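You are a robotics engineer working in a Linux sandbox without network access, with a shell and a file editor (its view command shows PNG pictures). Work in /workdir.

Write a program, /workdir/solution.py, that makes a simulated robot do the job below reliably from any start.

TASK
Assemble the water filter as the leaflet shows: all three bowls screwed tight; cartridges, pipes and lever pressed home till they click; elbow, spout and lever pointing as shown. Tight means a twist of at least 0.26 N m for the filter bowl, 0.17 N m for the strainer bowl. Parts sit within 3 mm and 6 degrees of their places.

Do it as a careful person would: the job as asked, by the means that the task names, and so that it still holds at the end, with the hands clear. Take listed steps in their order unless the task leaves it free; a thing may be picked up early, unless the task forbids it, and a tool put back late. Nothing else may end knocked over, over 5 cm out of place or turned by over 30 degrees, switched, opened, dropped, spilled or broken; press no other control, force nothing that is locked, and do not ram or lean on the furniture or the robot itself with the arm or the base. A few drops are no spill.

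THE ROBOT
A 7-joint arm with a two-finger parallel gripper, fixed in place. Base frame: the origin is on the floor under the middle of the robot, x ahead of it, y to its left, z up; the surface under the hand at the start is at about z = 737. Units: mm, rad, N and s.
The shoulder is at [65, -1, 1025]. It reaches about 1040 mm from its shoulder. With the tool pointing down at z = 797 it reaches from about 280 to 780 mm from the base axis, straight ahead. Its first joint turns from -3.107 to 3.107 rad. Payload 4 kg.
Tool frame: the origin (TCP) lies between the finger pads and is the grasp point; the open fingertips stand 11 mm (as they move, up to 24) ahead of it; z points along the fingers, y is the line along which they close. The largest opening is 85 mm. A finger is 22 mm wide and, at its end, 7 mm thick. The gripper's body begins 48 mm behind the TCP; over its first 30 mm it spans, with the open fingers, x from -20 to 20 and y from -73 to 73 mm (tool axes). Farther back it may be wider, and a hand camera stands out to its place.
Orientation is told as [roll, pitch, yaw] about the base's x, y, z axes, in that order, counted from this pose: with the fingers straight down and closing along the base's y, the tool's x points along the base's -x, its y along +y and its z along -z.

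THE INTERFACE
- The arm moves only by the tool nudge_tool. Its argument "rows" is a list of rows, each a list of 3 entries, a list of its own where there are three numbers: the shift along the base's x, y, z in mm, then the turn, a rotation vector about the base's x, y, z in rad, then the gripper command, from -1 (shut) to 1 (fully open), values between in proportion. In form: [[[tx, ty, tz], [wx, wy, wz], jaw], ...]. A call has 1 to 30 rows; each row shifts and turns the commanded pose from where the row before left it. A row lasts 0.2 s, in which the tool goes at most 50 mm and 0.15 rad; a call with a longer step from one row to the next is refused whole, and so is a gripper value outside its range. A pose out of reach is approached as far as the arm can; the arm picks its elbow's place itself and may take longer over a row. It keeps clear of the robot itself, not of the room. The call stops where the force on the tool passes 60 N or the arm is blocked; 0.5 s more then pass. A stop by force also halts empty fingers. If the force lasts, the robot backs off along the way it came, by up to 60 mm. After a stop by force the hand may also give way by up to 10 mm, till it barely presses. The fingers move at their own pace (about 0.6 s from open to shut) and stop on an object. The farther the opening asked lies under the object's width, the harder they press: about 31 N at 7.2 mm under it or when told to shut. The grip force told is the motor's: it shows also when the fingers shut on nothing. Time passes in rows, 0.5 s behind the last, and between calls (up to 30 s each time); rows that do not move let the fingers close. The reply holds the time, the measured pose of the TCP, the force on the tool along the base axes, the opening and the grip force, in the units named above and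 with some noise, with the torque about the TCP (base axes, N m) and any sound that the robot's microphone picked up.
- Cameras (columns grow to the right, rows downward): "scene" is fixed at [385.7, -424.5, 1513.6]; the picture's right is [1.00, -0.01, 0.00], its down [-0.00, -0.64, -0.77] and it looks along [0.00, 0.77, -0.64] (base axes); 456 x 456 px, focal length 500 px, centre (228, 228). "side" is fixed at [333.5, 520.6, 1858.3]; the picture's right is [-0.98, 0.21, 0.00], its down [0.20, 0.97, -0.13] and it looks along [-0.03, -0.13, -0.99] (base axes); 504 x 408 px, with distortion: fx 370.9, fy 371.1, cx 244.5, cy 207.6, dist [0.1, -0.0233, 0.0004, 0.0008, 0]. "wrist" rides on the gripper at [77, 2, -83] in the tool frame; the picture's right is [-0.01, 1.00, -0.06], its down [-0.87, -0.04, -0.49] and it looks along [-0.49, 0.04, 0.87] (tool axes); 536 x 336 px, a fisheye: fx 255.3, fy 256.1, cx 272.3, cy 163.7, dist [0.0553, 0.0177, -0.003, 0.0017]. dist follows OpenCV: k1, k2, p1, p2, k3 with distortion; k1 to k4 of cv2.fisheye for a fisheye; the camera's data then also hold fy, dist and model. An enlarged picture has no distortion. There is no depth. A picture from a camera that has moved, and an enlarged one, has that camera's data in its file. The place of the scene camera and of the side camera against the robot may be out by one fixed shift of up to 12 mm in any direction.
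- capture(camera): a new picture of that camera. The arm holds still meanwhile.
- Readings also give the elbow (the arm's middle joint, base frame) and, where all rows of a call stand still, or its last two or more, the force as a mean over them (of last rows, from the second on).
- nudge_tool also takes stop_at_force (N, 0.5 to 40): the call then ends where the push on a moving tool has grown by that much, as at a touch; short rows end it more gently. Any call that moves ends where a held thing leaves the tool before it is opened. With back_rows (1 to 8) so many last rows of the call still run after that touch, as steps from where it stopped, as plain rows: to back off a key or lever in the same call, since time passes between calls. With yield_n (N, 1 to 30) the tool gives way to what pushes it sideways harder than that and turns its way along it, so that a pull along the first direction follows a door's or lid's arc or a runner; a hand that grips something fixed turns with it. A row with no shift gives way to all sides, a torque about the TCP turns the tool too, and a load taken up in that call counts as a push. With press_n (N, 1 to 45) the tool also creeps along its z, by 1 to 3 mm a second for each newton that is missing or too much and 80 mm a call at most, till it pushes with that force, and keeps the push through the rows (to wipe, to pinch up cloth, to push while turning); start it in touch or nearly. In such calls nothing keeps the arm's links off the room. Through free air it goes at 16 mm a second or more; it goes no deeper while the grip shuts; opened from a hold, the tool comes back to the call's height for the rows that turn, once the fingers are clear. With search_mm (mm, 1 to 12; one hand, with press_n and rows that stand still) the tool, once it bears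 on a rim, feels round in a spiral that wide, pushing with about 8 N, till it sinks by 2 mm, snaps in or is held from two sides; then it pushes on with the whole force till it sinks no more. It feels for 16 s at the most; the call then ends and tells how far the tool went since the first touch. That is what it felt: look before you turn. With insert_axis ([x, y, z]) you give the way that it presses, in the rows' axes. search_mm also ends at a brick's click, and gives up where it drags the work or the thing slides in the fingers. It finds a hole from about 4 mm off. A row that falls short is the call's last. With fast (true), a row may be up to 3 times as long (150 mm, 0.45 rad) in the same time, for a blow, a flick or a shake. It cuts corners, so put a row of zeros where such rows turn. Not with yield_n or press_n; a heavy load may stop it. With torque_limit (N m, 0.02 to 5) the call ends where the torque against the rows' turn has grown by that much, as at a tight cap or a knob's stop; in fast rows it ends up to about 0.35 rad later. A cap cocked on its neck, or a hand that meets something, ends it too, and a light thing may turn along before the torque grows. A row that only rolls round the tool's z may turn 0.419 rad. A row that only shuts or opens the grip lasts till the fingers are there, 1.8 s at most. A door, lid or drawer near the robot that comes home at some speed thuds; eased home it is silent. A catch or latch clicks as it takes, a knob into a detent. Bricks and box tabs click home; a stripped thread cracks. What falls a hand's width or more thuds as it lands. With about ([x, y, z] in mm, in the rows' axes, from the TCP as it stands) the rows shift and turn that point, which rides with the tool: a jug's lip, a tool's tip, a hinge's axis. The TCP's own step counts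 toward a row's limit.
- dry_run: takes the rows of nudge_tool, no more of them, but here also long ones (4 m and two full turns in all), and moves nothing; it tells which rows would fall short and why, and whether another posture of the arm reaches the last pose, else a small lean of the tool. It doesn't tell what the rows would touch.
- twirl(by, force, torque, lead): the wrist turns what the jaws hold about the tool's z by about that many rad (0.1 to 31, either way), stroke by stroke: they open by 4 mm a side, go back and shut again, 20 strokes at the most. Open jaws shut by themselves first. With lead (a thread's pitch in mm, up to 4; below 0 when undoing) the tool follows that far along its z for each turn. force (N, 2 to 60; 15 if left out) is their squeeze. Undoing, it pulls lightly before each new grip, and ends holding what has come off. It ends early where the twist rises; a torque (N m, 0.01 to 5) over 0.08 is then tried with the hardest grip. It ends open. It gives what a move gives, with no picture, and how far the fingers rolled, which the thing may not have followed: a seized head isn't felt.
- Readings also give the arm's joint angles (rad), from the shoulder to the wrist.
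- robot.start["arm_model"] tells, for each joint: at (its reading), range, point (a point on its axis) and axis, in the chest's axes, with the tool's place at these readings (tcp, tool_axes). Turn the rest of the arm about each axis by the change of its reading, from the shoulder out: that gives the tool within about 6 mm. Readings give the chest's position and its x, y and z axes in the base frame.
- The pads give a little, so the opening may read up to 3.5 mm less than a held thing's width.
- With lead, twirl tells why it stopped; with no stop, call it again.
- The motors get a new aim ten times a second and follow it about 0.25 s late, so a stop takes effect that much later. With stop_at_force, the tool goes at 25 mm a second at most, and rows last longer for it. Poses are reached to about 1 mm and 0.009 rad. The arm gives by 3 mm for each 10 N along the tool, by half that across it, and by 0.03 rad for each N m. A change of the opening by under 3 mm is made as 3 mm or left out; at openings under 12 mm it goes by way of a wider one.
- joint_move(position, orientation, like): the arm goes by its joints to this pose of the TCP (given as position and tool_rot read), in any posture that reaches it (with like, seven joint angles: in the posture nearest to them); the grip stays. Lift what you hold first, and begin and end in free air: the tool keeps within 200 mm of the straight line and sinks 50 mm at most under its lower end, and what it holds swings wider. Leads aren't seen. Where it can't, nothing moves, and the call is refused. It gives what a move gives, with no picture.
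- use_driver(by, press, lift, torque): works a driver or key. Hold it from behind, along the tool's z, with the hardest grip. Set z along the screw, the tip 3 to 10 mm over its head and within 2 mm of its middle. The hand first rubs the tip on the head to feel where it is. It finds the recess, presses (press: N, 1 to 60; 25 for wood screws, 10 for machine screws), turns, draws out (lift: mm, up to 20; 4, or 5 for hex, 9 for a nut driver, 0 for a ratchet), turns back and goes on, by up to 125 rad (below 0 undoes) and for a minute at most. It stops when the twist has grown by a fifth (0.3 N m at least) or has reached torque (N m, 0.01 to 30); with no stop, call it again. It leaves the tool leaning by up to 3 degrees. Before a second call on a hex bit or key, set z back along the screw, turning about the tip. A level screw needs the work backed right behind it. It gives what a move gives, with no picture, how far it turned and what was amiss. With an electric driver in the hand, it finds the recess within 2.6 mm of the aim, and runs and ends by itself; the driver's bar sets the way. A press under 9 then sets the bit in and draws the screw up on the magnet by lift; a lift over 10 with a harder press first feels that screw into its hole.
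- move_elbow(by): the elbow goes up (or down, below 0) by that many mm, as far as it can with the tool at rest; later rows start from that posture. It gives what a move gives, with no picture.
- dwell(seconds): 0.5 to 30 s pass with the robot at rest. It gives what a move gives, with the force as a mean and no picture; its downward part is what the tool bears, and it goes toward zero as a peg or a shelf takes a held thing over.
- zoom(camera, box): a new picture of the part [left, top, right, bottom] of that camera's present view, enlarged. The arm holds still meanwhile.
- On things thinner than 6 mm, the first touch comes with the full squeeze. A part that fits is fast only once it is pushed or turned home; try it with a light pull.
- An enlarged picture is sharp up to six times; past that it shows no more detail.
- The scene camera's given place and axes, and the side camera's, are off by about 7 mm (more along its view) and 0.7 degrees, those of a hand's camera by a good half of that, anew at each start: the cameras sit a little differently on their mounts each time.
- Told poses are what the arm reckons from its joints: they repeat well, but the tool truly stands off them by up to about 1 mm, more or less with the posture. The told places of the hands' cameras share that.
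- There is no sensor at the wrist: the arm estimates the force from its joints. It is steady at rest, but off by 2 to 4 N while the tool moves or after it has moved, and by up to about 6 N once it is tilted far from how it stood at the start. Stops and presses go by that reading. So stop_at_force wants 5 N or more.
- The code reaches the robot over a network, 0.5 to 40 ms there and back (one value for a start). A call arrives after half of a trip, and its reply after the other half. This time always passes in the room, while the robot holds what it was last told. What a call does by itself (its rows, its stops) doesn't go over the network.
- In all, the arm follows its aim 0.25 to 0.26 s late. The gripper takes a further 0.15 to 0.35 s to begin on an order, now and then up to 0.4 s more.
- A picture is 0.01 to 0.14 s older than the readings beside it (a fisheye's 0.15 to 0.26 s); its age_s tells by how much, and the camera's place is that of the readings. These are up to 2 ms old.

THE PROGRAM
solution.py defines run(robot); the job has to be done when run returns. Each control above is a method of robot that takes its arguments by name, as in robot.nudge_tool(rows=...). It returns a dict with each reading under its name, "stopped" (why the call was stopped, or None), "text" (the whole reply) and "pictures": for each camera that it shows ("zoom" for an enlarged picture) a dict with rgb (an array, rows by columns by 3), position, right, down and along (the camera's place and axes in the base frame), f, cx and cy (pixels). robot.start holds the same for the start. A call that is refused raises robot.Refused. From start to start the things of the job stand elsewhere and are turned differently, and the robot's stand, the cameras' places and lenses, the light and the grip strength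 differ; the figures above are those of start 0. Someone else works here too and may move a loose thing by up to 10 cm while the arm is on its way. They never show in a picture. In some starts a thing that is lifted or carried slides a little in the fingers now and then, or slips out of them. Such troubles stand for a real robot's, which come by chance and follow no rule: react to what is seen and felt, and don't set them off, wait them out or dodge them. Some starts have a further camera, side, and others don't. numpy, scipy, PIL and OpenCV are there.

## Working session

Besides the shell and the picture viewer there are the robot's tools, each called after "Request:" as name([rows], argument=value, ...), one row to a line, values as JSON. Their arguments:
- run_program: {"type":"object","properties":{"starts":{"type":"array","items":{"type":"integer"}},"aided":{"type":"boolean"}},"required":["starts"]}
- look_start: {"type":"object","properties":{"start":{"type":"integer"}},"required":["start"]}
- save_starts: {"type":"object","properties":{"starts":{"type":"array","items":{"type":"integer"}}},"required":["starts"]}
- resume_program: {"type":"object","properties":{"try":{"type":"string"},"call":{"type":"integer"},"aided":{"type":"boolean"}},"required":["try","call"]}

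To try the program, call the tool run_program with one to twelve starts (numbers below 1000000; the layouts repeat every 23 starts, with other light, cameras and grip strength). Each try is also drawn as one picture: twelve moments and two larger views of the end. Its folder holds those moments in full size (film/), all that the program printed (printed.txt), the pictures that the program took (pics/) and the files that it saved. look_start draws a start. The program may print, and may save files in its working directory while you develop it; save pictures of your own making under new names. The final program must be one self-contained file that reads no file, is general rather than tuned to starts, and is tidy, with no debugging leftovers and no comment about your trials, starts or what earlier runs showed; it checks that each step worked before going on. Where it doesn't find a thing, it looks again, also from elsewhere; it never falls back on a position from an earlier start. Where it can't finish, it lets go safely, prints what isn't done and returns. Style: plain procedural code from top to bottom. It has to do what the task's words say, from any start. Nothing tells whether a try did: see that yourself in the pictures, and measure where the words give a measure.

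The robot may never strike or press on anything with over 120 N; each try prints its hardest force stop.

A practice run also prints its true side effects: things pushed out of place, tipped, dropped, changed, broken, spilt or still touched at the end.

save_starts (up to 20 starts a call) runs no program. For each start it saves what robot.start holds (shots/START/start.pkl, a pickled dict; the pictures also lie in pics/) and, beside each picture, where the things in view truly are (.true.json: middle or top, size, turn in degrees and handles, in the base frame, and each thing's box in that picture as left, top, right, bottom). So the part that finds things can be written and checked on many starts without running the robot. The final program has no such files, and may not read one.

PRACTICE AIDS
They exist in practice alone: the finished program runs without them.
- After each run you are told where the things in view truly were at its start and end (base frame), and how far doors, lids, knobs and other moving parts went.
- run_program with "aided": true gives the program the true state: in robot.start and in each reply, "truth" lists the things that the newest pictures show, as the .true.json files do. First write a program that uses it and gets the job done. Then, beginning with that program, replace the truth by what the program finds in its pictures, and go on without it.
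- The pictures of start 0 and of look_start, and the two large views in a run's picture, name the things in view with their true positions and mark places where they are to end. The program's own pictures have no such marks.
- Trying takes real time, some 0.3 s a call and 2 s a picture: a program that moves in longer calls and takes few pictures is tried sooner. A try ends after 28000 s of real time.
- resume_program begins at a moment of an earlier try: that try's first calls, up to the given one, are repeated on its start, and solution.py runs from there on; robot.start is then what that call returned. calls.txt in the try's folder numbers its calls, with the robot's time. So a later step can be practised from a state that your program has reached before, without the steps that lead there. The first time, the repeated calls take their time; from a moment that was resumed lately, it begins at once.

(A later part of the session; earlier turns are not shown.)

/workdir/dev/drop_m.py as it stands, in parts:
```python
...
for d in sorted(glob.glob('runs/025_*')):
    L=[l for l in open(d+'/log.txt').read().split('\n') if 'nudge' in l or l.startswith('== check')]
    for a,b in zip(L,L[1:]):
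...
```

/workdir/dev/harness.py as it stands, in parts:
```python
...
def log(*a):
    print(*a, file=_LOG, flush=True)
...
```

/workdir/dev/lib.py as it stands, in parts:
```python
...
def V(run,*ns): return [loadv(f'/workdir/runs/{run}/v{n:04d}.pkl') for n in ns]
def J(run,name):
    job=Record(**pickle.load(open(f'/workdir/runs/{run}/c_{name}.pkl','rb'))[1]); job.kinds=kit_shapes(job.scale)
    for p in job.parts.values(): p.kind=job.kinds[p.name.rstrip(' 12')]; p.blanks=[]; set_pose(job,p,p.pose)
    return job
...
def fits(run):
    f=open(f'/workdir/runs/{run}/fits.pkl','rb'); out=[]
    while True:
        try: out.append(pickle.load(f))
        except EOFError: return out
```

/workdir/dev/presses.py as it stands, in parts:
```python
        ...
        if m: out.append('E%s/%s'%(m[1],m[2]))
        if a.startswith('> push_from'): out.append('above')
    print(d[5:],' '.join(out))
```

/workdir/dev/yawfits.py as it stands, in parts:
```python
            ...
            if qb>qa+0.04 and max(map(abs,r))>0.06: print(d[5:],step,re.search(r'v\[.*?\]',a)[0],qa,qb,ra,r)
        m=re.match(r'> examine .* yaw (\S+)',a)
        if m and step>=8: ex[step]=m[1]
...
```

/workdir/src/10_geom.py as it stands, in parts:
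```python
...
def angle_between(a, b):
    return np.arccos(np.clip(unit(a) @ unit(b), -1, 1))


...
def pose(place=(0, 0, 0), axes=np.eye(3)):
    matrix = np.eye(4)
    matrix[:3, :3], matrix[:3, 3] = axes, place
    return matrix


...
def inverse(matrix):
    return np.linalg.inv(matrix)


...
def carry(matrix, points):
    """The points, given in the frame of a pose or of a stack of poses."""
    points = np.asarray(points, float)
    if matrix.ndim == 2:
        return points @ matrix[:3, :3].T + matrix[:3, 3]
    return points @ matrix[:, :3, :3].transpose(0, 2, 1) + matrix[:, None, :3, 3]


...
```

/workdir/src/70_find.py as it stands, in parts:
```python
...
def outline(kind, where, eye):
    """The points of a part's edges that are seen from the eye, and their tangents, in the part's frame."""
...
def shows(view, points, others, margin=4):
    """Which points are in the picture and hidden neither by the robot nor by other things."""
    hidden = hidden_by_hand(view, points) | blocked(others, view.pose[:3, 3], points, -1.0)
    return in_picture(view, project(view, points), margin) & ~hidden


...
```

View /workdir/tmp/a.png

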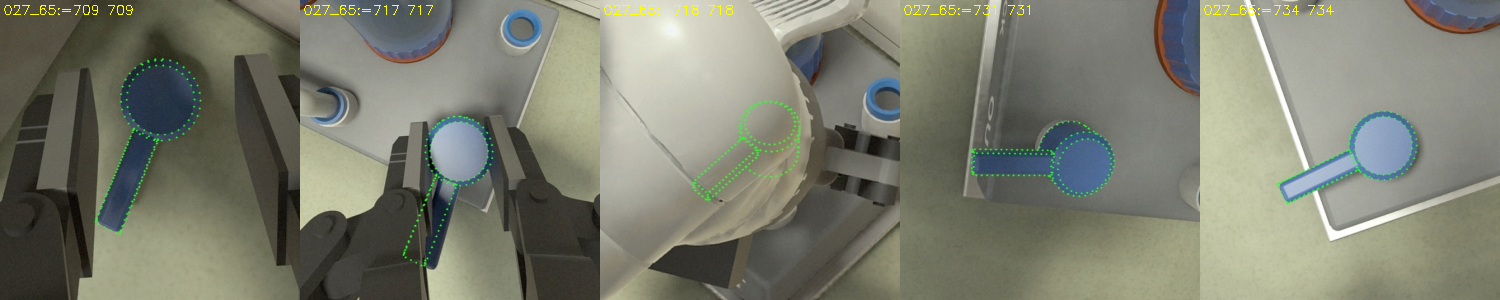

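```bash
cd /workdir && cat src/70_find.py | head -130; grep -n "def finger_balls" -A32 src/20_arm.py
```

```text
# ---------------------------------------------------------------- finding parts

COLOURS = ("red", "blue", "wood", "dark", "pale", "grey")
WAYS = 8  # edges are sorted into so many directions
ON_TABLE = (10, 10, 0.6, 0.008, 0.008, 0.3)  # how freely a part at rest may shift and turn in a fit


def outline(kind, where, eye):
    """The points of a part's edges that are seen from the eye, and their tangents, in the part's frame."""
    eye = carry(inverse(where), eye)
    middle, axis, radius = kind.flanks[:, :3], kind.flanks[:, 3:6], kind.flanks[:, 6:]
    aside = np.cross(axis, eye - middle)
    sine = np.minimum(radius / (np.linalg.norm(aside, axis=1, keepdims=True) + 1e-6), 1)
    near, aside = np.cross(unit(aside), axis) * sine, unit(aside) * np.sqrt(1 - sine ** 2)
    broadside = np.linalg.norm(np.cross(axis, unit(eye - middle)), axis=1) * np.sqrt(1 - sine[:, 0] ** 2)
    kept = np.arange(len(middle)) * 0.618 % 1 < 1.3 * broadside - 0.1
    sides = [np.hstack([middle + radius * (near + side * aside), axis])[kept] for side in (-1, 1)]
    edges = np.vstack([kind.edges, *sides])
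    edges = edges[~blocked(kind.solids, eye, edges[:, :3], -0.45)]
    return edges[:, :3], edges[:, 3:]


def drawn(view, where, points, tangents):
    """The pixels of edge points, and the edges' normals in the picture."""
    pixels = project(view, carry(where, points))
    return pixels, unit((project(view, carry(where, points + tangents)) - pixels)[:, ::-1] * [1, -1])


def shows(view, points, others, margin=4):
    """Which points are in the picture and hidden neither by the robot nor by other things."""
    hidden = hidden_by_hand(view, points) | blocked(others, view.pose[:3, 3], points, -1.0)
    return in_picture(view, project(view, points), margin) & ~hidden


def seen_edges(view, kind, where, reach, others):
    """Points of a part's outline, where they are seen, the normals in mm a pixel, and how clear the edges are."""
    points, tangents = outline(kind, where, view.pose[:3, 3])
    world = carry(where, points)
    pixels, normals = drawn(view, where, points, tangents)
    size = pixel_size(view, world)
    offset, strength = nearest_edges(view, pixels, normals, np.clip(reach / size.mean(), 1.5, 40))
    clear, shown = strength ** 2 / (strength ** 2 + 0.018 ** 2), shows(view, world, others, 6)
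    return [column[shown] for column in (points, pixels + normals * offset[:, None], normals * size[:, None], clear)]


def fit_pose(views, kind, guess, freedom, others=(), about=None, reaches=(3.0, 2.0, 1.2, 0.8)):
    """Fits a part's outline to the views. Gives its pose and the share of the outline that is seen there.

    `freedom` tells how far the part may well be shifted along and turned about the axes of the frame `about`.
    Each view may also be off a little as a whole, by its `play`.
    """
    about = pose(carry(guess, kind.middle)) if about is None else about
    within = inverse(about) @ guess

    def placed(x):
        return about @ pose(x[:3] * freedom[:3], turn(x[3:6] * freedom[3:])) @ within

    def as_seen(x):
        where, offsets = placed(x), x[6:].reshape(-1, 2)
        return [(view, shifted(where, view.pose[:3, :2] @ off * view.play)) for view, off in zip(views, offsets)]

    def misses(x):
        return np.concatenate([((project(view, carry(where, points)) - pixels) * normals).sum(1)
                               for (view, where), (points, pixels, normals, _) in zip(as_seen(x), seen)])

    x = np.zeros(6 + 2 * len(views))
    for reach in reaches:
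        seen = [seen_edges(view, kind, where, reach, others) for view, where in as_seen(x)]
        clear = np.concatenate([edges[3] for edges in seen])
        if len(clear) < 12:
            return guess, 0.0
        grain = np.concatenate([np.linalg.norm(edges[2], axis=1) for edges in seen]) + 0.3
        slopes = (np.array([misses(x + step) for step in np.eye(len(x)) * 1e-3]) - misses(x)).T * 1e3
        for _ in range(3):
            left = misses(x)
            weight = clear * (0.6 / grain / (1 + (left / (0.4 * reach)) ** 2)) ** 2
            x = x - np.linalg.solve(slopes.T * weight @ slopes + np.eye(len(x)), slopes.T @ (weight * left) + x)
    return placed(x), float((clear * np.exp(-0.5 * (misses(x) / grain) ** 2)).sum() / (len(clear) + 5))


def coarse_pixels(view, cell):
    return np.stack(np.meshgrid(np.arange(0, view.rgb.shape[1], cell), np.arange(0, view.rgb.shape[0], cell)), -1)


def edge_maps(view, cell):
    """Coarse maps of the picture's edges, one for each of the WAYS, with `cell` pixels to a cell."""
    image = tints(view)
    down, right = (slope / (image[..., :1] + 25) for slope in np.gradient(image, axis=(0, 1)))
    rises = [np.linalg.norm(right * np.cos(a) + down * np.sin(a), axis=2) for a in np.arange(WAYS) * np.pi / WAYS]
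    rises = np.maximum(np.array(rises) - 1.5 * np.roll(rises, WAYS // 2, 0), 0) ** 2
    spread = np.ones((int(cell) * 2 + 1,) * 2)
    edges = [cv2.dilate((rise / (rise + 0.016 ** 2)).astype(np.float32), spread) for rise in rises]
    return np.array([sample(cv2.blur(edge - 0.5 * across, spread.shape), coarse_pixels(view, cell))
                     for edge, across in zip(edges, np.roll(edges, WAYS // 2, 0))])


def ways_of(normals):
    return np.round(np.arctan2(normals[:, 1], normals[:, 0]) * WAYS / np.pi).astype(int) % WAYS


def fit_among(views, kind, poses, shifts, freedom, others=(), about=None):
    """As fit_pose, but starting from the first pose and from the likeliest of all the poses at all the shifts."""
    merit, count = np.zeros((len(poses), len(shifts))), np.full((len(poses), 1), 10)
    for view in views:
        cell = max(1.3 / pixel_size(view, carry(poses[0], kind.middle)), 1.0)
        maps = np.pad(edge_maps(view, cell), ((0, 0), (1, 1), (1, 1)), constant_values=0.15)
        for k, where in enumerate(poses):
            points, tangents = (column[::2] for column in outline(kind, where, view.pose[:3, 3]))
            world, normals = carry(where, points), drawn(view, where, points, tangents)[1]
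            shown = shows(view, world, others)
            cells = np.round(project(view, world[shown] + shifts[:, None]) / cell) + 1
            cells = np.clip(cells, 0, np.array(maps.shape[:0:-1]) - 1).astype(int)
            merit[k] += maps[ways_of(normals[shown]), cells[..., 1], cells[..., 0]].sum(1)
            count[k] += shown.sum()
    guesses = [poses[0]]
    for k in np.argsort(-(merit / count).ravel())[:40]:
        guess = shifted(poses[k // len(shifts)], shifts[k % len(shifts)])
        if len(guesses) < 7 and min(apart(kind, guess, other) for other in guesses) > 2.8:
            guesses.append(guess)
    fits = [fit_pose(views, kind, guess, freedom, others, about) for guess in guesses]
    return fits[int(np.argmax([share + 0.015 * (k == 0) for k, (_, share) in enumerate(fits)]))]


def apart(kind, one, other):
    """How far a part moves, at the most, from one pose to another."""
    points = np.array([kind.middle + Z * kind.size, kind.middle - Z * kind.size]) if kind.round else kind.balls[:, :3]
    return np.linalg.norm(carry(one, points) - carry(other, points), axis=1).max()


def cue_maps(job, view, others, cell):
74:def finger_balls(opening):
75-    """Balls (x, y, z, radius) that cover the two fingertips, in the tool frame."""
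76-    tip, half = fingertip(opening), opening / 2
77-    profile = [(0, 0), (7, 0), (0, 9), (10, 9), (0, 18), (13, 18), (0, 28), (14, 28), (0, 38), (16, 38)]
78-    return np.array([[x, side * (half + out), tip - back, 0.0] for side in (-1, 1)
79-                     for out, back in profile for x in np.linspace(-11, 11, 3 if out + back else 5)])
80-
81-
82-def hand_balls(job, opening):
83-    """Balls that cover the hand behind its fingertips, with its camera and the wrist."""
84-    tip, half = fingertip(opening), opening / 2
85-    outer = np.linspace((half + 25.5, tip - 51), (55.5 + opening / 12, -63.5 - opening * 0.28), 6)
86-    inner = [*np.linspace((half + 7.5, tip - 44.5), (13, -77), 5), (5, -66), (30, -80), (46, -84)]
87-    balls = [[x, side * y, z, 7] for side in (-1, 1) for links, wide in ((outer, 7), (inner, 13))
88-             for y, z in links for x in (-wide, 0, wide)]
89-    balls += [[0, 0, z, 42] for z in range(-110, -290, -25)] + [[0, 0, -310, 65]]
90-    balls += [[-46, y, z, 16] for y in (-9, 9) for z in (-82, -98, -114)]
91-    balls += [[64, y, -155, 26] for y in (-30, 0, 30)]
92-    balls += [[*carry(job.mount, -12 * Z), 25], [55, 0, -112, 20]]
93-    return np.array(balls, float)
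94-
95-
96-# ---------------------------------------------------------------- moving the arm
97-
98-def gaps_of(job, balls, tools, ignore=()):
99-    """For each tool pose, the least gap between the balls and the room; wide gaps aren't told apart."""
100-    middle = balls[:, :3].mean(0)
101-    reach = (np.linalg.norm(balls[:, :3] - middle, axis=1) + balls[:, 3]).max()
102-    points, middles = carry(tools, balls[:, :3]), carry(tools, [middle])[:, 0]
103-    gaps = np.full(len(tools), 2 * ROOM)
104-    for name, solids in job.solids.items():
105-        for solid in [] if name in ignore else solids:
106-            near = distance_to(solid, middles) - reach < gaps
```

```bash
cd /workdir && cat dev/harness.py; cat dev/t_hand.py; cat src/60_kit.py | sed -n 40,113p
```

```text
# ---- development harness
import pickle, time
np.set_printoptions(precision=2, suppress=True, linewidth=170)
_LOG = open('log.txt', 'w')
_N = [0, 0]; _FITS = open('fits.pkl', 'wb')
TRUTH = {}
def log(*a):
    print(*a, file=_LOG, flush=True)
_enlarge = enlarge
def enlarge(job, camera, middle, half):
    v = _enlarge(job, camera, middle, half)
    v.n = _N[0]
    d = dict(vars(v)); d['rgb'] = cv2.imencode('.png', v.rgb)[1]; d['camera'] = camera; d['truth'] = TRUTH.get('last')
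    d['tag'] = '/'.join(f.name for f in traceback.extract_stack()[-5:-2])
    pickle.dump(d, open('v%04d.pkl' % _N[0], 'wb'))
    return v
class Spy:
    def __init__(s, robot):
        s.r = robot; s.start = robot.start; s.Refused = robot.Refused
    def __getattr__(s, name):
        def call(**kw):
            t = time.time()
            try:
                r = getattr(s.r, name)(**kw)
            except s.Refused as e:
                log('   REFUSED', name, e); raise
            _N[0] += 1
            TRUTH['last'] = r.get('truth')
            o = {k: v for k, v in kw.items() if k not in ('rows', 'camera', 'box')}
            if name == 'joint_move': o = 'dq=%.2f dp=%s' % (np.abs(np.array(kw['like']) - r['joint angles']).max(), (np.array(r['position']) - kw['position']).round(1))
            if 'position' in r:
                known = ('stops so far', 'clock', 'position', 'tool_rot', 'wrist_force', 'moment', 'width', 'gripper_force', 'joint angles', 'elbow', 'chest', 'joints allow', 'mean force')
                extra = [l for l in r['text'].split('\n') if not l.startswith(known)]
                log('   #%d %s n=%d %s t=%.0f p=%s F=%s M=%s w=%s g=%s q3=%.2f q7=%.2f %s (%.1fs)' % (_N[0], name[:5], len(kw.get('rows', [])), o or '', r['clock'], r['position'], r.get('mean force', r['wrist_force']), r['moment'], r['width'], r['gripper_force'], r['joint angles'][2], r['joint angles'][6], extra or '', time.time() - t))
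            else:
                log('   #%d %s %s' % (_N[0], name, r['text'] if name != 'zoom' else ''))
            return r
        return call
import sys, base64, zlib, traceback
def _fitter(fn):
    def fit(views, kind, guess, *a, **k):
        w, q = fn(views, kind, guess, *a, **k)
        f = sys._getframe(1); who = f.f_code.co_name
        g = guess if isinstance(guess, np.ndarray) else guess[0]
        if who not in ('search', 'fit_among') and not (who == 'recheck' and q > 0.5):
            log('  fit %s%s v%s q=%.2f d=%s rot=%s' % (who, ' ' + f.f_locals['part'].name if who == 'recheck' else '', [v.n for v in views], q, (carry(w, kind.middle) - carry(g, kind.middle)).round(1), difference(g, w)[1].round(2).tolist()))
            pickle.dump((who, [v.n for v in views], guess if isinstance(guess, np.ndarray) else guess[0], w, q), _FITS); _FITS.flush()
            for v in views:
                if q < getattr(v, 'best', 0): continue
                v.best = q; im = v.rgb[..., ::-1].copy()
                for p in project(v, carry(w, outline(kind, w, v.pose[:3, 3])[0])): cv2.circle(im, tuple(int(c) for c in np.clip(p * 8, -9e4, 9e4)), 8, (0, 255, 0), -1, cv2.LINE_AA, 3)
                cv2.imwrite('f%04d.jpg' % v.n, im)
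        return w, q
    return fit
fit_pose, fit_among = _fitter(fit_pose), _fitter(fit_among)
def _traced(fn):
    def call(job, *a, **k):
        r = fn(job, *a, **k); n = fn.__name__; part = a[0] if a and hasattr(a[0], 'name') else None
        s = r if isinstance(r, (bool, np.bool_, type(None), str, float)) else 'ok'
        if n == 'plan_moves': s = [(round(float(m.cost), 1), 'tilt %.0f w %.0f' % (np.degrees(angle_between(m.grip.hold[:3, 2], -Z)), m.grip.width), m.final) for m in r[:1]]
        if n == 'examine' and part.pose is not None:
            w = inverse(job.manifold) @ part.pose; s = '%s off %s foot %.1f tilt %.1f yaw %.1f' % (r, (w[:2, 3] / job.scale - a[1].place).round(1), w[2, 3] / job.scale, np.degrees(angle_between(w[:3, 2], Z)), np.degrees(bearing(w[:3, 0])))
        if n == 'clear_sweep': s = '%.2f' % r[1]
        if n == 'put_on_seat' and job.held: s = '%s foot %s' % (r, ((inverse(job.manifold) @ held_pose(job))[:3, 3] / job.scale - [*a[0].place, 0]).round(1))
        if not (n in _QUIET and s is not None and s): log('>', n, part.name if part else '', s, '@%d' % _N[0])
        return r
    return call
_QUIET = ('travel', 'look_at', 'hover', 'inspect', 'reach_for', 'locate', 'grasp', 'see_in_hand', 'track_manifold', 'find_manifold', 'measure_manifold')
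for _n in _QUIET + ('plan_moves', 'examine', 'put_on_seat', 'lay_down', 'refind_manifold', 'give_up_for_lost', 'screw_tight', 'point_and_press', 'push_from_above', 'make_room', 'press', 'clear_sweep'):
    if _n in globals(): globals()[_n] = _traced(globals()[_n])
def checkpoint(job, name):
    d = {k: v for k, v in vars(job).items() if k not in ('robot', 'reply')}
    d['lenses'] = {k: dict(c, rgb=np.zeros(c['rgb'].shape, 'u1')) for k, c in d['lenses'].items()}
    open('c_%s.pkl' % name, 'wb').write(pickle.dumps((_N[0], d))); log('== checkpoint', name, _N[0], 'real %.0f' % (time.time() - _T0))
_T0 = time.time()
def resumed(robot):
    n, d = pickle.loads(zlib.decompress(base64.b64decode(STATE)))
    job = Record(**d); job.robot = Spy(robot); _N[0] = n
    job.kinds = kit_shapes(job.scale)
    for p in job.parts.values(): p.kind = job.kinds[p.name.rstrip(' 12')]; p.misses = 0
    rest(job)
    return job
def peek(job, name, near=None):
    if TRUTH.get('last') is None: return
    job.robot.capture(camera='scene')
    for t in TRUTH['last'] or []:
        if t['name'] in name and (near is None or np.linalg.norm(near - t['centre']) < 50): log('  TRUE', t['name'], (carry(inverse(job.manifold), t['centre']) / job.scale).round(1), 'foot %.1f' % ((t['foot_top_z'][0] - job.level) / job.scale), 'tilt', t['tilt'], 'yaw %.0f' % (t['yaw'] - np.degrees(bearing(job.manifold[:3, 0]))))
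exec(open('dev/lib.py').read())
def rest(job,s=0): pass
def test(run,n,ck,name):
    job=J(run,ck); f=[x for x in fits(run) if x[0]=='see_in_hand' and x[1][0]==n]
    vs=V(run,*f[0][1]); job.tool=vs[0].tool; job.opening=vs[0].opening; job.gripped=job.opening; job.jaw=-1
    job.held=job.parts[name]; job.within=inverse(job.tool)@f[0][2]; job.grip=Record(width=job.opening)
    set_pose(job,job.held,None)
    global snap,second_view,fit_among
    snap=lambda *a: vs[0]; second_view=lambda *a: vs[1:]
    fa=fit_among; qs=[]
    def fit_among(*a,**k):
        r=fa(*a,**k); qs.append(round(r[1],2)); return r
    t=time.time(); r=see_in_hand(job); fit_among=fa; w=held_pose(job)
    print(run,n,name,r,'stayed %.2f'%f[0][4],qs,difference(inverse(job.tool)@f[0][2],job.within),'%.1fs'%(time.time()-t))
    return [cv2.resize(draw(v,job.held.kind,w),(300,300)) for v in vs]
ims=[]
for a in [('025_start36',249,4,'filter bowl 1'),('025_start36',258,4,'filter bowl 1'),('025_start36',295,4,'filter bowl 1'),('020_start47',606,9,'inlet elbow'),('020_start48',806,11,'curved spout'),('020_start52',737,9,'inlet elbow')]:
    ims+=test(*a)
Image.fromarray(np.vstack([np.hstack(ims[k:k+4]) for k in range(0,12,4)])).save('tmp/a.png')
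              for piece in pieces for s in piece.solids]
    factors = np.repeat([scale, 1, scale], [3, 3, 1])
    edges = np.array([edge for piece in pieces for edge in piece.edges]).reshape(-1, 6) * factors[:6]
    flanks = np.array([flank for piece in pieces for flank in piece.flanks]).reshape(-1, 7) * factors
    spots = np.array(spots, float) * scale
    middle = spots.mean(0)
    thin = flanks[flanks[:, 6] < 7 * scale]
    balls = np.vstack([np.pad(edges[::3, :3], ((0, 0), (0, 1))), thin[::3, [0, 1, 2, 6]]])
    return Record(solids=solids, edges=edges, flanks=flanks, colour=colour, spots=spots, middle=middle, balls=balls,
                  usual=usual, size=np.linalg.norm(balls[:, :3] - middle, axis=1).max(),
                  rests=[pose(Z * height * scale, turn(vector)) @ pose(-middle) for vector, height in rests], **more)


def kit_shapes(scale):
    quarter = np.pi / 2

    def can(pieces, colour, radius, height, usual=(0,)):
        rests = [(Y * quarter, radius), (Y * 0, height / 2), (Y * np.pi, height / 2)]
        return shape(scale, pieces, colour, spaced(Z * 4, Z * (height - 4), 6), rests, usual,
                     round=True, radius=radius * scale, height=height * scale)

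    wall = [box(where, (23.1, -5.4, 0), (27.7, 5.4, 4)) for where in spins(np.eye(4), 16)]
    ring = [rim(Z * height, radius) for height in (0, 4) for radius in (22.9, 28.1)]
    ring.append(Record(solids=wall, edges=[], flanks=rod(Z * 0, Z * 4, 28.1).flanks))
    cartridge = [rim(Z * 0.5, 16), rod(Z * 0.5, Z * 20, 16), rim(Z * 19.8, 16), rod(Z * 20, Z * 88, 15.6),
                 rim(Z * 87.7, 16), rod(Z * 88, Z * 93.8, 16), rim(Z * 93.8, 16)]
    bowl = [rim(Z * 0, 27.3), rod(Z * 0, Z * 16, 27.4), rim(Z * 16, 27.2), rod(Z * 16, Z * 105, 26.7),
            rim(Z * 105.2, 26.6)]
    strainer = [rim(Z * 0, 18.6), rod(Z * 0, Z * 16.3, 18.8), rim(Z * 16.3, 18.5), rod(Z * 16.3, Z * 53.3, 18.3),
                rim(Z * 53.4, 18.2)]
    gauze = [rim(Z * 0, 9.8), rod(Z * 0, Z * 43, 9.8), rim(Z * 43.8, 8.8)]
    link = tube([(-28, 0, 0), *bend((-14, 0, 42), 14, 0, quarter, 6), *bend((14, 0, 42), 14, quarter, np.pi, 6),
                 (28, 0, 0)], 5.9) + 2 * [rim(X * -28, 5.8), rim(X * 28, 5.8)]
    spout = tube([(0, 0, 0), *bend((30, 0, 120), 30, 0, quarter, 9), *bend((42, 0, 128), 22, quarter, np.pi, 7),
                  (64, 0, 108)], 5.9) + 3 * [rim(Z * 0, 5.8), rim((64, 0, 108), 5.8)]
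    elbow = [rim(Z * 0, 4.6), rod(Z * 2, Z * 34, 5.8), rim(Z * 35, 8.7), rod(Z * 35.5, Z * 53, 9), rim(Z * 55.9, 6.1),
             rod((9, 0, 46), (17, 0, 46), 7.2), rim((16.8, 0, 46), 7, X), rod((17, 0, 46), (36, 0, 46), 5.3),
             rim((37, 0, 46), 4.2, X)]
    lever = [rim(Z * 0, 11.9), rod(Z * 0, Z * 19, 11.9), rim(Z * 18.8, 11.9), rim(Z * 21, 10),
             block((11.2, -3.9, 13.5), (39.7, 3.9, 19))]
    rack = [block((-95, -55, 0), (95, 55, 22), 4.0), rim((70, -30, 22), 6.3)]
    brink = tube([(150.4 * x, 58.4 * y, DECK - 2.5) for x, y in ((1, 1), (-1, 1), (-1, -1), (1, -1), (1, 1))], 2.5)
    plate = block((-159.4, -65.9, 0), (159.4, 65.9, 4.8), 6.0)
    manifold = [Record(solids=plate.solids + [box(np.eye(4), (-152.6, -60.6, 0), (152.6, 60.6, DECK - 0.3))],
                       edges=[edge for edge in plate.edges if edge[2] > 4],
                       flanks=[flank for side in brink for flank in side.flanks[::2]])]
    posts = [(place, 9.4, 9.4) for place in COLLETS] + [(place, 22.2, 17.2) for place in NECKS]
    posts += [(STRAINER_NECK, 14.2, 10.5), (VALVE, 11.9, 11.9), (VALVE + 12.6 * Z, 3.75, 3.75)]
    for place, outer, inner in posts:
        manifold += [rod((*place[:2], DECK), place, outer)] + [rim(place, radius) for radius in {outer, inner}]
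    manifold += [rim(place, 5) for place in NECKS]
    return {
        "manifold": shape(scale, manifold, "blue", COLLETS, [], round=False),
        "seal ring": shape(scale, ring, "red", ring_points(25.4, 2, 16),
                           [(Y * 0, 14 / scale + 2), (Y * 0, 2), (Y * 1.25, 27)], round=True),
        "white cartridge": can(cartridge, "pale", 16, 95),
        "black cartridge": can(cartridge, "dark", 16, 95),
        "filter bowl": can(bowl, "blue", 27.4, 108),
        "strainer gauze": can(gauze, "grey", 9.8, 43.8, (1,)),
        "strainer bowl": can(strainer, "pale", 18.8, 56),
        "link pipe": shape(scale, link, "pale", spaced((-20, 0, 55), (20, 0, 55), 5),
                           [(Y * 0, 59), (X * quarter, 6), (X * -quarter, 6)], round=False),
        "inlet elbow": shape(scale, elbow, "blue", [*spaced(Z * 2, Z * 54, 5), *spaced((8, 0, 46), (35, 0, 46), 5)],
                             [(X * 1.49, 8.2), (X * -1.49, 8.2), (Y * 2.96, 20)], (0, 1), round=False),
        "tap lever": shape(scale, lever, "blue", [*ring_points(8, 16, 6), *spaced((12, 0, 16), (38, 0, 16), 5)],
                           [(Y * 0, 16), (X * quarter, 11.9), (X * -quarter, 11.9), (X * np.pi, 5)], round=False),
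        "curved spout": shape(scale, spout, "grey",
                              [*spaced(Z * 25, Z * 115, 10), *bend((32, 0, 119), 32, 0, np.pi, 9)],
                              [(Y * 0.025, 105.3), (X * quarter, 6), (X * -quarter, 6)], round=False),
        "pipe rack": shape(scale, rack, "wood", lattice((-80, 81, 32), (-45, 46, 30), (22, 23)), [(Y * 0, 22)],
                           round=False),
    }
```

```bash
cd /workdir && cat src/30_camera.py | sed -n 25,96p; cat > dev/pointer.py <<'EOF'
exec(open('dev/lib.py').read())
import re
step=int(sys.argv[1]); name={9:'inlet elbow',10:'tap lever'}[step]; want={9:180,10:-90}[step]
for d in sorted(glob.glob('runs/02[0157]_*')+glob.glob('runs/02[89]_*')+glob.glob('runs/03*')):
    run=os.path.basename(d); t=open(d+'/log.txt').read()
    if f'checkpoint {step} ' not in t: continue
    t=t[t.index(f'checkpoint {step} '):]; t=t[:t.find(f'STEP {step}')]
    job=J(run,step); kind=job.kinds[name]; F={tuple(f[1]):f for f in reversed(fits(run)) if f[0]=='see_in_hand'}
    last=None; out=''
    for l in t.split('\n'):
        m=re.match(r'  fit see_in_hand v\[(.*?)\]',l)
        if m: last=tuple(int(x) for x in m[1].split(','))
        if l.startswith('> press'): out+=' press'+l.split()[2][0]
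        if l.startswith('> push_from'): out+=' above'
        m=re.match(r'> examine .* yaw (\S+)',l)
        if m:
            if last in F:
                f=F[last]; vs=V(run,*last); w=f[2]; hold_=inverse(w)@vs[0].tool
                n=[]
                for v in vs:
                    p=outline(kind,w,v.pose[:3,3])[0]; p=p[p[:,0]>20*job.scale]; n.append('%d/%d'%(shows(v,carry(w,p),[],6).sum(),len(p)))
                out+=' [h11 %.2f tilt %.0f %s]'%(abs(hold_[1,1]),np.degrees(angle_between(hold_[:3,2],-Z)),' '.join(n)); last=None
            out+=' E%.1f'%((float(m[1])-want+180)%360-180)
    print(run,out[:170])
EOF
OMP_NUM_THREADS=1 python dev/pointer.py 10 2>&1 | tail -50
```

```text
                  opening=job.opening, arm=arm, play=1.2 * job.scene_aligned if camera == "scene" else 0.25)


def snap(job, point, radius):
    """The hand camera's view of a ball round a point, from where the hand is."""
    lens, ray = job.lenses["wrist"], carry(inverse(job.tool @ job.mount), point)
    return enlarge(job, "wrist", fisheye_pixel(lens, ray), lens["f"] * np.arctan2(radius, np.linalg.norm(ray)))


def snap_from_afar(job, point, radius):
    """The scene camera's view of a ball round a point."""
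    lens = job.lenses["scene"]
    ray = carry(inverse(camera_pose(lens) @ job.corrections["scene"]), point)
    return enlarge(job, "scene", [lens["cx"], lens["cy"]] + lens["f"] * ray[:2] / ray[2], lens["f"] * radius / ray[2])


def second_view(job, point, radius):
    """A list with the scene camera's view of a point, or an empty one if that camera couldn't be aligned."""
    return [snap_from_afar(job, point, radius)] if job.scene_aligned else []


def project(view, points):
    local = (np.asarray(points) - view.pose[:3, 3]) @ view.pose[:3, :3]
    return view.centre + view.f * local[..., :2] / np.maximum(local[..., 2:], 1.0)


def rays(view, pixels):
    flat = (np.asarray(pixels, float) - view.centre) / view.f
    return unit(np.concatenate([flat, np.ones_like(flat[..., :1])], -1) @ view.pose[:3, :3].T)


def on_level(view, pixels, level):
    ray = rays(view, pixels)
    return view.pose[:3, 3] + ray * (level - view.pose[2, 3]) / np.minimum(ray[..., 2:], -0.05)


def look_at(job, point, radius, distance, toward=Z, spin=None, screens=()):
    """Takes the camera to see a point, from as near to the direction `toward` as it can."""
    sight = frame([-0.24, 0, 0.97], X)
    leans = [(0.0, 0.0)] + [(lean, k * np.pi / 4) for lean in (0.2, 0.4, 0.65) for k in range(8)]
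    poses, costs = [], []
    for lean, side in leans:
        back = frame(toward, X) @ turn(heading(side) * lean) @ Z
        hidden = blocked(screens, point + back * distance, point + ring_points(radius / 2, 0, 12)).mean()
        for extra in (0, 50, 120):
            for roll in np.arange(12) * np.pi / 6 if spin is None else spin + np.array([0, -0.3, 0.3]):
                axes = frame(-back, heading(roll)) @ sight.T
                poses.append(pose(point + back * (distance + extra) - axes @ job.mount[:3, 3], axes))
                costs.append(lean * 4 + extra / 60 + hidden * 6)
    poses = np.array(poses)
    joints, slack = joints_for(job.arm, poses)
    costs = costs + np.abs(joints - job.joints).max(1) * 0.4 + np.maximum(0.6 - slack, 0) * 3
    usable = np.flatnonzero(slack > 0.1)
    usable = usable[travel_gaps(job, joints[usable]) > 25] if len(usable) else usable
    for k in usable[np.argsort(costs[usable])][:4]:
        if travel(job, poses[k]):
            rest(job)
            return snap(job, point, radius)
    return None


def begin(robot):
    """Everything that the program knows, as it stands at the start."""
    job = Record(robot=robot, arm=read_arm(robot.start), lenses=robot.start["pictures"], scene_aligned=False,
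                 corrections={"wrist": np.eye(4), "scene": np.eye(4)}, jaw=1.0, clicks=0, held=None,
                 load=np.zeros((0, 4)), solids={}, level=737.0, scale=1.0, parts={}, chance=np.random.default_rng(0))
    note(job, robot.start)
    job.mount = inverse(job.tool) @ camera_pose(job.lenses["wrist"])
    rest(job)
    return job


020_start46  pressT [h11 1.00 tilt 0 54/54 0/38] E0.3
020_start47  [h11 1.00 tilt 15 54/54 0/39] E58.4 pressT [h11 0.94 tilt 31 45/45 0/44] E-0.8
020_start48  pressF [h11 1.00 tilt 0 50/50 44/44] E0.7 pressT above E0.8
020_start49  pressT [h11 0.97 tilt 16 45/45 37/44] E-1.5
020_start50  pressT [h11 1.00 tilt 0 50/50 44/44] E-1.1
020_start51  pressT [h11 1.00 tilt 15 46/46 42/44] E-0.6
020_start52  pressT [h11 1.00 tilt 0 50/50 44/44] E-0.6
020_start53  pressT [h11 1.00 tilt 0 50/50 44/44] E-0.2
020_start54  pressT [h11 1.00 tilt 0 50/50 44/44] E0.2
020_start55  pressT [h11 1.00 tilt 0 50/50 44/44] E0.0
020_start56  pressT [h11 1.00 tilt 0 50/50 44/44] E0.0
020_start57  [h11 0.88 tilt 20 44/44 0/38] E-72.6 [h11 0.21 tilt 15 34/39 0/44] E1.4 pressT above E1.5
021_start12  pressT [h11 0.97 tilt 15 45/45 25/44] E-1.0
021_start13  pressF [h11 1.00 tilt 15 50/50 44/44] E-1.3 pressT above E-1.4
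021_start14  pressT [h11 0.89 tilt 15 44/44 0/39] E-0.1
021_start15  [h11 0.98 tilt 1 38/38 44/44] E-15.3 pressT [h11 0.88 tilt 15 44/44 44/44] E1.3
021_start16  pressT [h11 1.00 tilt 15 47/47 0/38] E0.2
021_start17  [h11 0.96 tilt 1 38/38 44/44] E28.6 pressT [h11 1.00 tilt 0 50/50 44/44] E1.1
021_start18  pressF [h11 1.00 tilt 0 50/50 44/44] E-0.3
021_start19  pressT [h11 0.88 tilt 35 13/50 0/44] E0.0
021_start21  [h11 0.00 tilt 0 30/39 0/45] E1.4 pressT [h11 1.00 tilt 0 39/39 45/45] E0.0
021_start22  pressT [h11 0.97 tilt 15 45/45 43/44] E-0.7
021_start69  pressT [h11 1.00 tilt 0 54/54 0/38] E0.5
025_start31  pressT [h11 1.00 tilt 0 50/50 44/44] E-0.1
025_start32  pressT [h11 1.00 tilt 0 50/50 45/45] E-0.4
025_start33  pressT [h11 1.00 tilt 0 40/40 44/44] E-0.2
025_start34  [h11 0.88 tilt 20 44/44 45/45] E-87.9 [h11 0.22 tilt 15 37/40 32/44] E0.0 pressT above E0.2
025_start35  pressT [h11 0.97 tilt 15 45/45 31/44] E-0.3
025_start36  pressT [h11 1.00 tilt 15 50/50 27/44] E-0.4
025_start37  pressT [h11 1.00 tilt 15 54/54 0/39] E0.5
025_start38  pressT [h11 1.00 tilt 0 50/50 44/44] E-0.1
025_start39  pressT [h11 1.00 tilt 15 54/54 0/38] E0.4
025_start40  pressT [h11 1.00 tilt 0 50/50 44/44] E-0.2
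025_start41  pressT [h11 1.00 tilt 0 50/50 45/45] E-0.5
025_start43  pressF [h11 1.00 tilt 0 39/39 44/44] E-0.6 pressT above E-0.5
027_start58  pressT [h11 0.97 tilt 15 45/45 37/44] E-1.0
027_start59  pressT [h11 1.00 tilt 15 50/50 44/44] E-0.4
027_start60  pressT [h11 1.00 tilt 0 54/54 0/39] E0.9
027_start61  pressT [h11 1.00 tilt 0 50/50 45/45] E-0.4
027_start62  pressT [h11 1.00 tilt 15 54/54 0/39] E0.3
027_start63  pressT [h11 1.00 tilt 1 50/50 44/44] E-0.3
027_start65  pressT [h11 0.88 tilt 35 13/50 0/44] E5.8 [h11 0.98 tilt 1 39/39 44/44] E5.8 [h11 0.95 tilt 15 45/45 41/44] E6.0 [h11 0.98 tilt 0 39/39 44/44] E5.8 [h11 0.98 tilt 1 39/3
027_start66  pressT [h11 1.00 tilt 0 38/38 45/45] E-0.5
027_start67  [h11 0.01 tilt 0 31/39 23/44] E1.6 pressT [h11 1.00 tilt 0 39/39 44/44] E0.9
027_start68  pressT [h11 0.97 tilt 15 45/45 43/44] E-0.6
027_start70  [h11 1.00 tilt 15 47/47 35/45] E60.6 pressT [h11 0.91 tilt 30 45/45 0/44] E1.3
```

```bash
cd /workdir && OMP_NUM_THREADS=1 python dev/pointer.py 9 2>&1 | tail -50
```

```text
020_start46  [h11 0.17 tilt 74 20/27 11/13] E51.0 pressT [h11 1.00 tilt 0 34/34 0/24] E-0.1
020_start47  [h11 0.00 tilt 30 16/31 12/34] E-0.4 pressT [h11 1.00 tilt 0 34/34 34/34] E-1.1
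020_start48  [h11 0.01 tilt 45 0/27 30/34] E91.9 pressT [h11 1.00 tilt 0 20/20 34/34] E-1.6
020_start49  [h11 0.00 tilt 60 16/34 0/34] E110.3 pressT [h11 1.00 tilt 0 20/20 34/34] E1.0
020_start50  [h11 0.00 tilt 75 31/31 13/34] E109.4 pressT [h11 1.00 tilt 0 20/20 0/17] E-0.9
020_start51  [h11 0.17 tilt 75 18/27 7/34] E91.0 pressT [h11 1.00 tilt 0 20/20 34/34] E0.4
020_start52  [h11 0.00 tilt 75 32/32 5/34] E107.5 pressT [h11 1.00 tilt 0 20/20 34/34] E-0.3
020_start53  [h11 0.00 tilt 60 16/32 15/34] E112.7 pressT [h11 1.00 tilt 0 20/20 0/15] E-0.3
020_start54  [h11 0.00 tilt 45 0/28 34/34] E60.4 pressT [h11 1.00 tilt 0 20/20 0/24] E0.2
020_start55  [h11 0.00 tilt 30 16/34 11/34] E0.9 pressT [h11 1.00 tilt 0 34/34 34/34] E0.6
020_start56  [h11 0.00 tilt 60 16/32 16/34] E75.9 pressT [h11 1.00 tilt 0 20/20 0/24] E0.1
020_start57  [h11 0.00 tilt 45 16/29 16/34] E73.0 pressT [h11 1.00 tilt 0 20/20 0/21] E0.2
021_start12  [h11 0.11 tilt 59 23/28 24/34] E92.0 pressT [h11 1.00 tilt 0 20/20 0/25] E-0.9
021_start13  [h11 0.00 tilt 30 29/29 13/34] E0.4 pressT [h11 1.00 tilt 0 34/34 34/34] E-0.2
021_start14  [h11 0.00 tilt 75 16/30 16/24] E74.3 pressT [h11 1.00 tilt 0 34/34 0/21] E-0.2
021_start15  [h11 0.31 tilt 87 20/26 4/34] E-132.5 pressT [h11 1.00 tilt 0 34/34 0/15] E0.7
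021_start16  [h11 0.00 tilt 45 16/34 0/34] E5.4 pressT [h11 1.00 tilt 0 34/34 34/34] E-0.2
021_start17  [h11 0.00 tilt 60 16/34 11/34] E142.9 pressT [h11 1.00 tilt 1 21/21 5/18] E-0.4
021_start18  [h11 0.10 tilt 91 29/29 27/27] E126.5 pressT [h11 1.00 tilt 0 20/20 34/34] E-0.1
021_start19  [h11 0.01 tilt 30 16/31 14/21] E1.0 pressT [h11 1.00 tilt 0 34/34 0/24] E1.0
021_start21  [h11 0.00 tilt 30 16/33 16/25] E-1.7 pressT [h11 1.00 tilt 0 34/34 0/25] E-0.9
021_start22  [h11 0.00 tilt 75 16/29 10/16] E-134.9 pressT [h11 1.00 tilt 0 34/34 34/34] E-0.1
021_start69  [h11 0.00 tilt 60 16/32 0/34] E52.0 pressT [h11 1.00 tilt 0 34/34 34/34] E0.2
025_start31  [h11 0.11 tilt 30 16/27 18/20] E2.7 pressT [h11 1.00 tilt 0 34/34 0/20] E-0.5
025_start32  [h11 0.00 tilt 75 30/30 14/34] E89.7 pressT [h11 1.00 tilt 0 20/20 0/25] E0.4
025_start33  [h11 0.00 tilt 30 34/34 16/16] E6.4 pressT [h11 1.00 tilt 0 34/34 0/21] E-0.5
025_start34  [h11 0.00 tilt 45 16/31 0/32] E75.0 pressT [h11 1.00 tilt 0 20/20 34/34] E0.1
025_start35  [h11 0.17 tilt 61 20/28 8/34] E104.7 pressT [h11 1.00 tilt 0 20/20 34/34] E-0.2
025_start36  [h11 0.00 tilt 45 16/32 16/34] E86.9 pressT [h11 1.00 tilt 0 20/20 10/10] E-4.0
025_start37  [h11 0.00 tilt 75 16/30 16/25] E75.6 pressT [h11 1.00 tilt 0 34/34 0/21] E0.4
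025_start38  [h11 0.09 tilt 89 23/29 7/32] E152.6 pressT [h11 1.00 tilt 0 18/18 0/23] E0.0
025_start39  [h11 0.00 tilt 45 32/32 0/34] E7.5 pressT [h11 1.00 tilt 0 34/34 34/34] E0.7
025_start40  [h11 0.14 tilt 69 29/29 0/34] E100.3 pressT [h11 1.00 tilt 0 20/20 34/34] E-0.4
025_start41  [h11 0.03 tilt 91 29/29 0/34] E-149.0 pressT [h11 1.00 tilt 0 34/34 0/24] E1.4
025_start43  [h11 0.12 tilt 30 17/27 21/25] E3.8 pressT [h11 1.00 tilt 0 34/34 0/25] E0.8
027_start58  [h11 0.00 tilt 60 16/34 7/34] E95.8 [h11 1.00 tilt 0 18/18 34/34] E0.7 pressT above E0.5
027_start59  [h11 0.00 tilt 75 16/34 0/34] E90.1 [h11 1.00 tilt 0 21/21 34/34] E-2.2 pressT above E-2.3
027_start60  [h11 0.00 tilt 60 16/34 16/34] E47.9 [h11 1.00 tilt 0 34/34 34/34] E6.0 pressT [h11 1.00 tilt 0 34/34 34/34] E0.8
027_start61  [h11 0.14 tilt 89 20/27 13/34] E149.2 [h11 1.00 tilt 0 18/18 0/25] E0.2 pressT above E0.3
027_start62  [h11 0.01 tilt 45 16/31 7/21] E8.2 [h11 1.00 tilt 0 34/34 0/21] E1.3 pressT above E1.3
027_start63  [h11 0.17 tilt 60 19/28 24/34] E104.5 [h11 1.00 tilt 0 20/20 0/21] E-0.2 pressT above E-0.3
027_start65  [h11 0.00 tilt 30 16/31 16/23] E-1.7 [h11 1.00 tilt 0 34/34 0/24] E1.1 pressT above E1.1
027_start66  [h11 0.11 tilt 30 20/27 21/21] E3.3 [h11 1.00 tilt 0 34/34 0/24] E1.9 pressT above E2.0
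027_start67  [h11 0.11 tilt 45 16/27 19/34] E-0.4 [h11 1.00 tilt 0 34/34 34/34] E-2.7 pressT above E-2.8
027_start68  [h11 0.15 tilt 60 24/27 14/34] E88.9 [h11 1.00 tilt 0 18/18 34/34] E-2.2 pressT above E-2.4
027_start70  [h11 0.11 tilt 30 16/29 18/24] E2.8 [h11 1.00 tilt 0 34/34 0/25] E1.0 pressT above E1.1
```

```bash
cd /workdir && for r in 020 021 025 027; do python dev/story.py $r | sed -E 's/T\([^)]*\) ?//g' | awk '/^==/{h=$2;next} /left|lost|MOVED|FORCE|NOPLAN|FAIL|refind|thud|!/{print h": "$0}' | cut -c1-220; done
```

```text
020_start48: 11 ok @726  P2.0 put! lay P5.7 put E34.6/0 pressT pp E33.2/0
020_start49: 3 ok @178  P0.9 reach! g! P0.6 put pressT E32.3/0
020_start50: 7 ok @414  p4.6 reach! g! P4.1 put E36.2/0 screwT E36.5/0 screwT E32.4/0
020_start51: 3 ok @178  P0.8 reach! g! P1.0 put pressT E32.6/0
020_start52: 3 ok @177  p2.2 #195left lost lay P0.7 put pressT E32.9/0
020_start52: 9 ok @577  p4.9 #596left lost lay P3.7 put! lay P4.0 put! lay P2.6 put E35.0/0 pressT pp E33.6/0
020_start56: 7 ok @460  P1.6 reach! g! P1.2 put E37.7/0 screwT E32.4/0
020_start56: 9 ok @630  p3.5 #645FORCE60 g! p4.1 g! iii p7.2 lay P2.1 put E35.1/0 pressT pp E32.8/0
021_start12: 1 ok @94  P0.3 put E42.0/17 push E34.8/8 push E35.2/7 P1.8 lost E33.7/1
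021_start14: 3 ok @184  P1.4 put! lay P1.3 put! lay P1.3 put pressT E32.4/0
021_start15: 5 ok @295  P1.5 #313left lost P0.3 put E43.2/0 screwT E37.8/0
021_start17: 4 ok @218 MOVED13 P0.7 put E43.8/0 screwT refindT E38.0/0
021_start17: 7 ok @438 MOVED8 P0.8 put E37.5/0 screwT E32.6/0
021_start18: 0 ok @54  P0.3 put E! E! LOC! E! E! P0.4 put E! E! P1.5 lost i P0.8 put E41.8/17 push E34.4/0
021_start19: 5 ok @299 MOVED4 P2.0 put E45.3/0 screwT E38.2/0
021_start69: 5 ok @301  P2.6 put! lay P0.8 put E44.8/0 screwT E38.2/0
025_start31: 9 ok @556  p4.6 lay P1.4 #604left lost P1.5 put E34.6/0 pressT pp E33.1/0
025_start35: 3 ok @173  P1.1 reach! g! P1.1 put pressT E32.5/0
025_start36: 4 ok @226 MOVED4 P0.3 put! lay P0.6 put E45.7/0 screwT refindT E37.9/0
025_start36: 5 ok @399 MOVED4 P1.0 put E45.4/0 screwT E38.2/0
025_start41: 2 ok @137  P0.8 reach! g! P0.9 put pressT E32.4/0
027_start59: 7 ok @418  P3.1 reach! g! p3.1 lay P0.6 put E37.3/0 screwT E32.6/0
027_start60: 2 ok @140  P0.7 #158left lost P1.1 put pressT E32.5/0
027_start60: 9 ok @622  P2.0 #639left lost P2.1 put E34.7/0 pp E34.6/0 pressT pp E33.0/0
027_start64: 3 ok @177  P1.4 put pressF E42.3/0 #224FORCE60 pressT push E33.1/0
027_start64: 5 FAIL @338  P0.4 #356left lost NOPLAN NOPLAN room NOPLAN room NOPLAN room iiii p8.5 P3.8 P4.0 P4.2 P4.3 P3.8 P3.9 P4.8 P5.8
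027_start65: 4 ok @219  P2.3 reach! g! P0.5 put E45.6/0 screwT E38.3/0
027_start65: 10 FAIL @695  P4.3 put pressT E39.8/0 pp E39.1/0 pp E40.7/0 pp E40.0/0 pp E39.8/0 pressF pp E40.0/0 pp E39.7/0 pp E40.1/0 pp E39.7/0 pp E40.2/0 pp E39.8/0 pp E40.1/0 pp E39.8/0 pp E40.0/0
027_start67: 9 ok @578  p4.1 #595left lost p4.4 lay P1.6 put E34.5/0 pp E34.5/0 pressT push E33.2/0
027_start70: 5 ok @300  P0.9 refindT put E44.9/0 screwT E38.0/0
```

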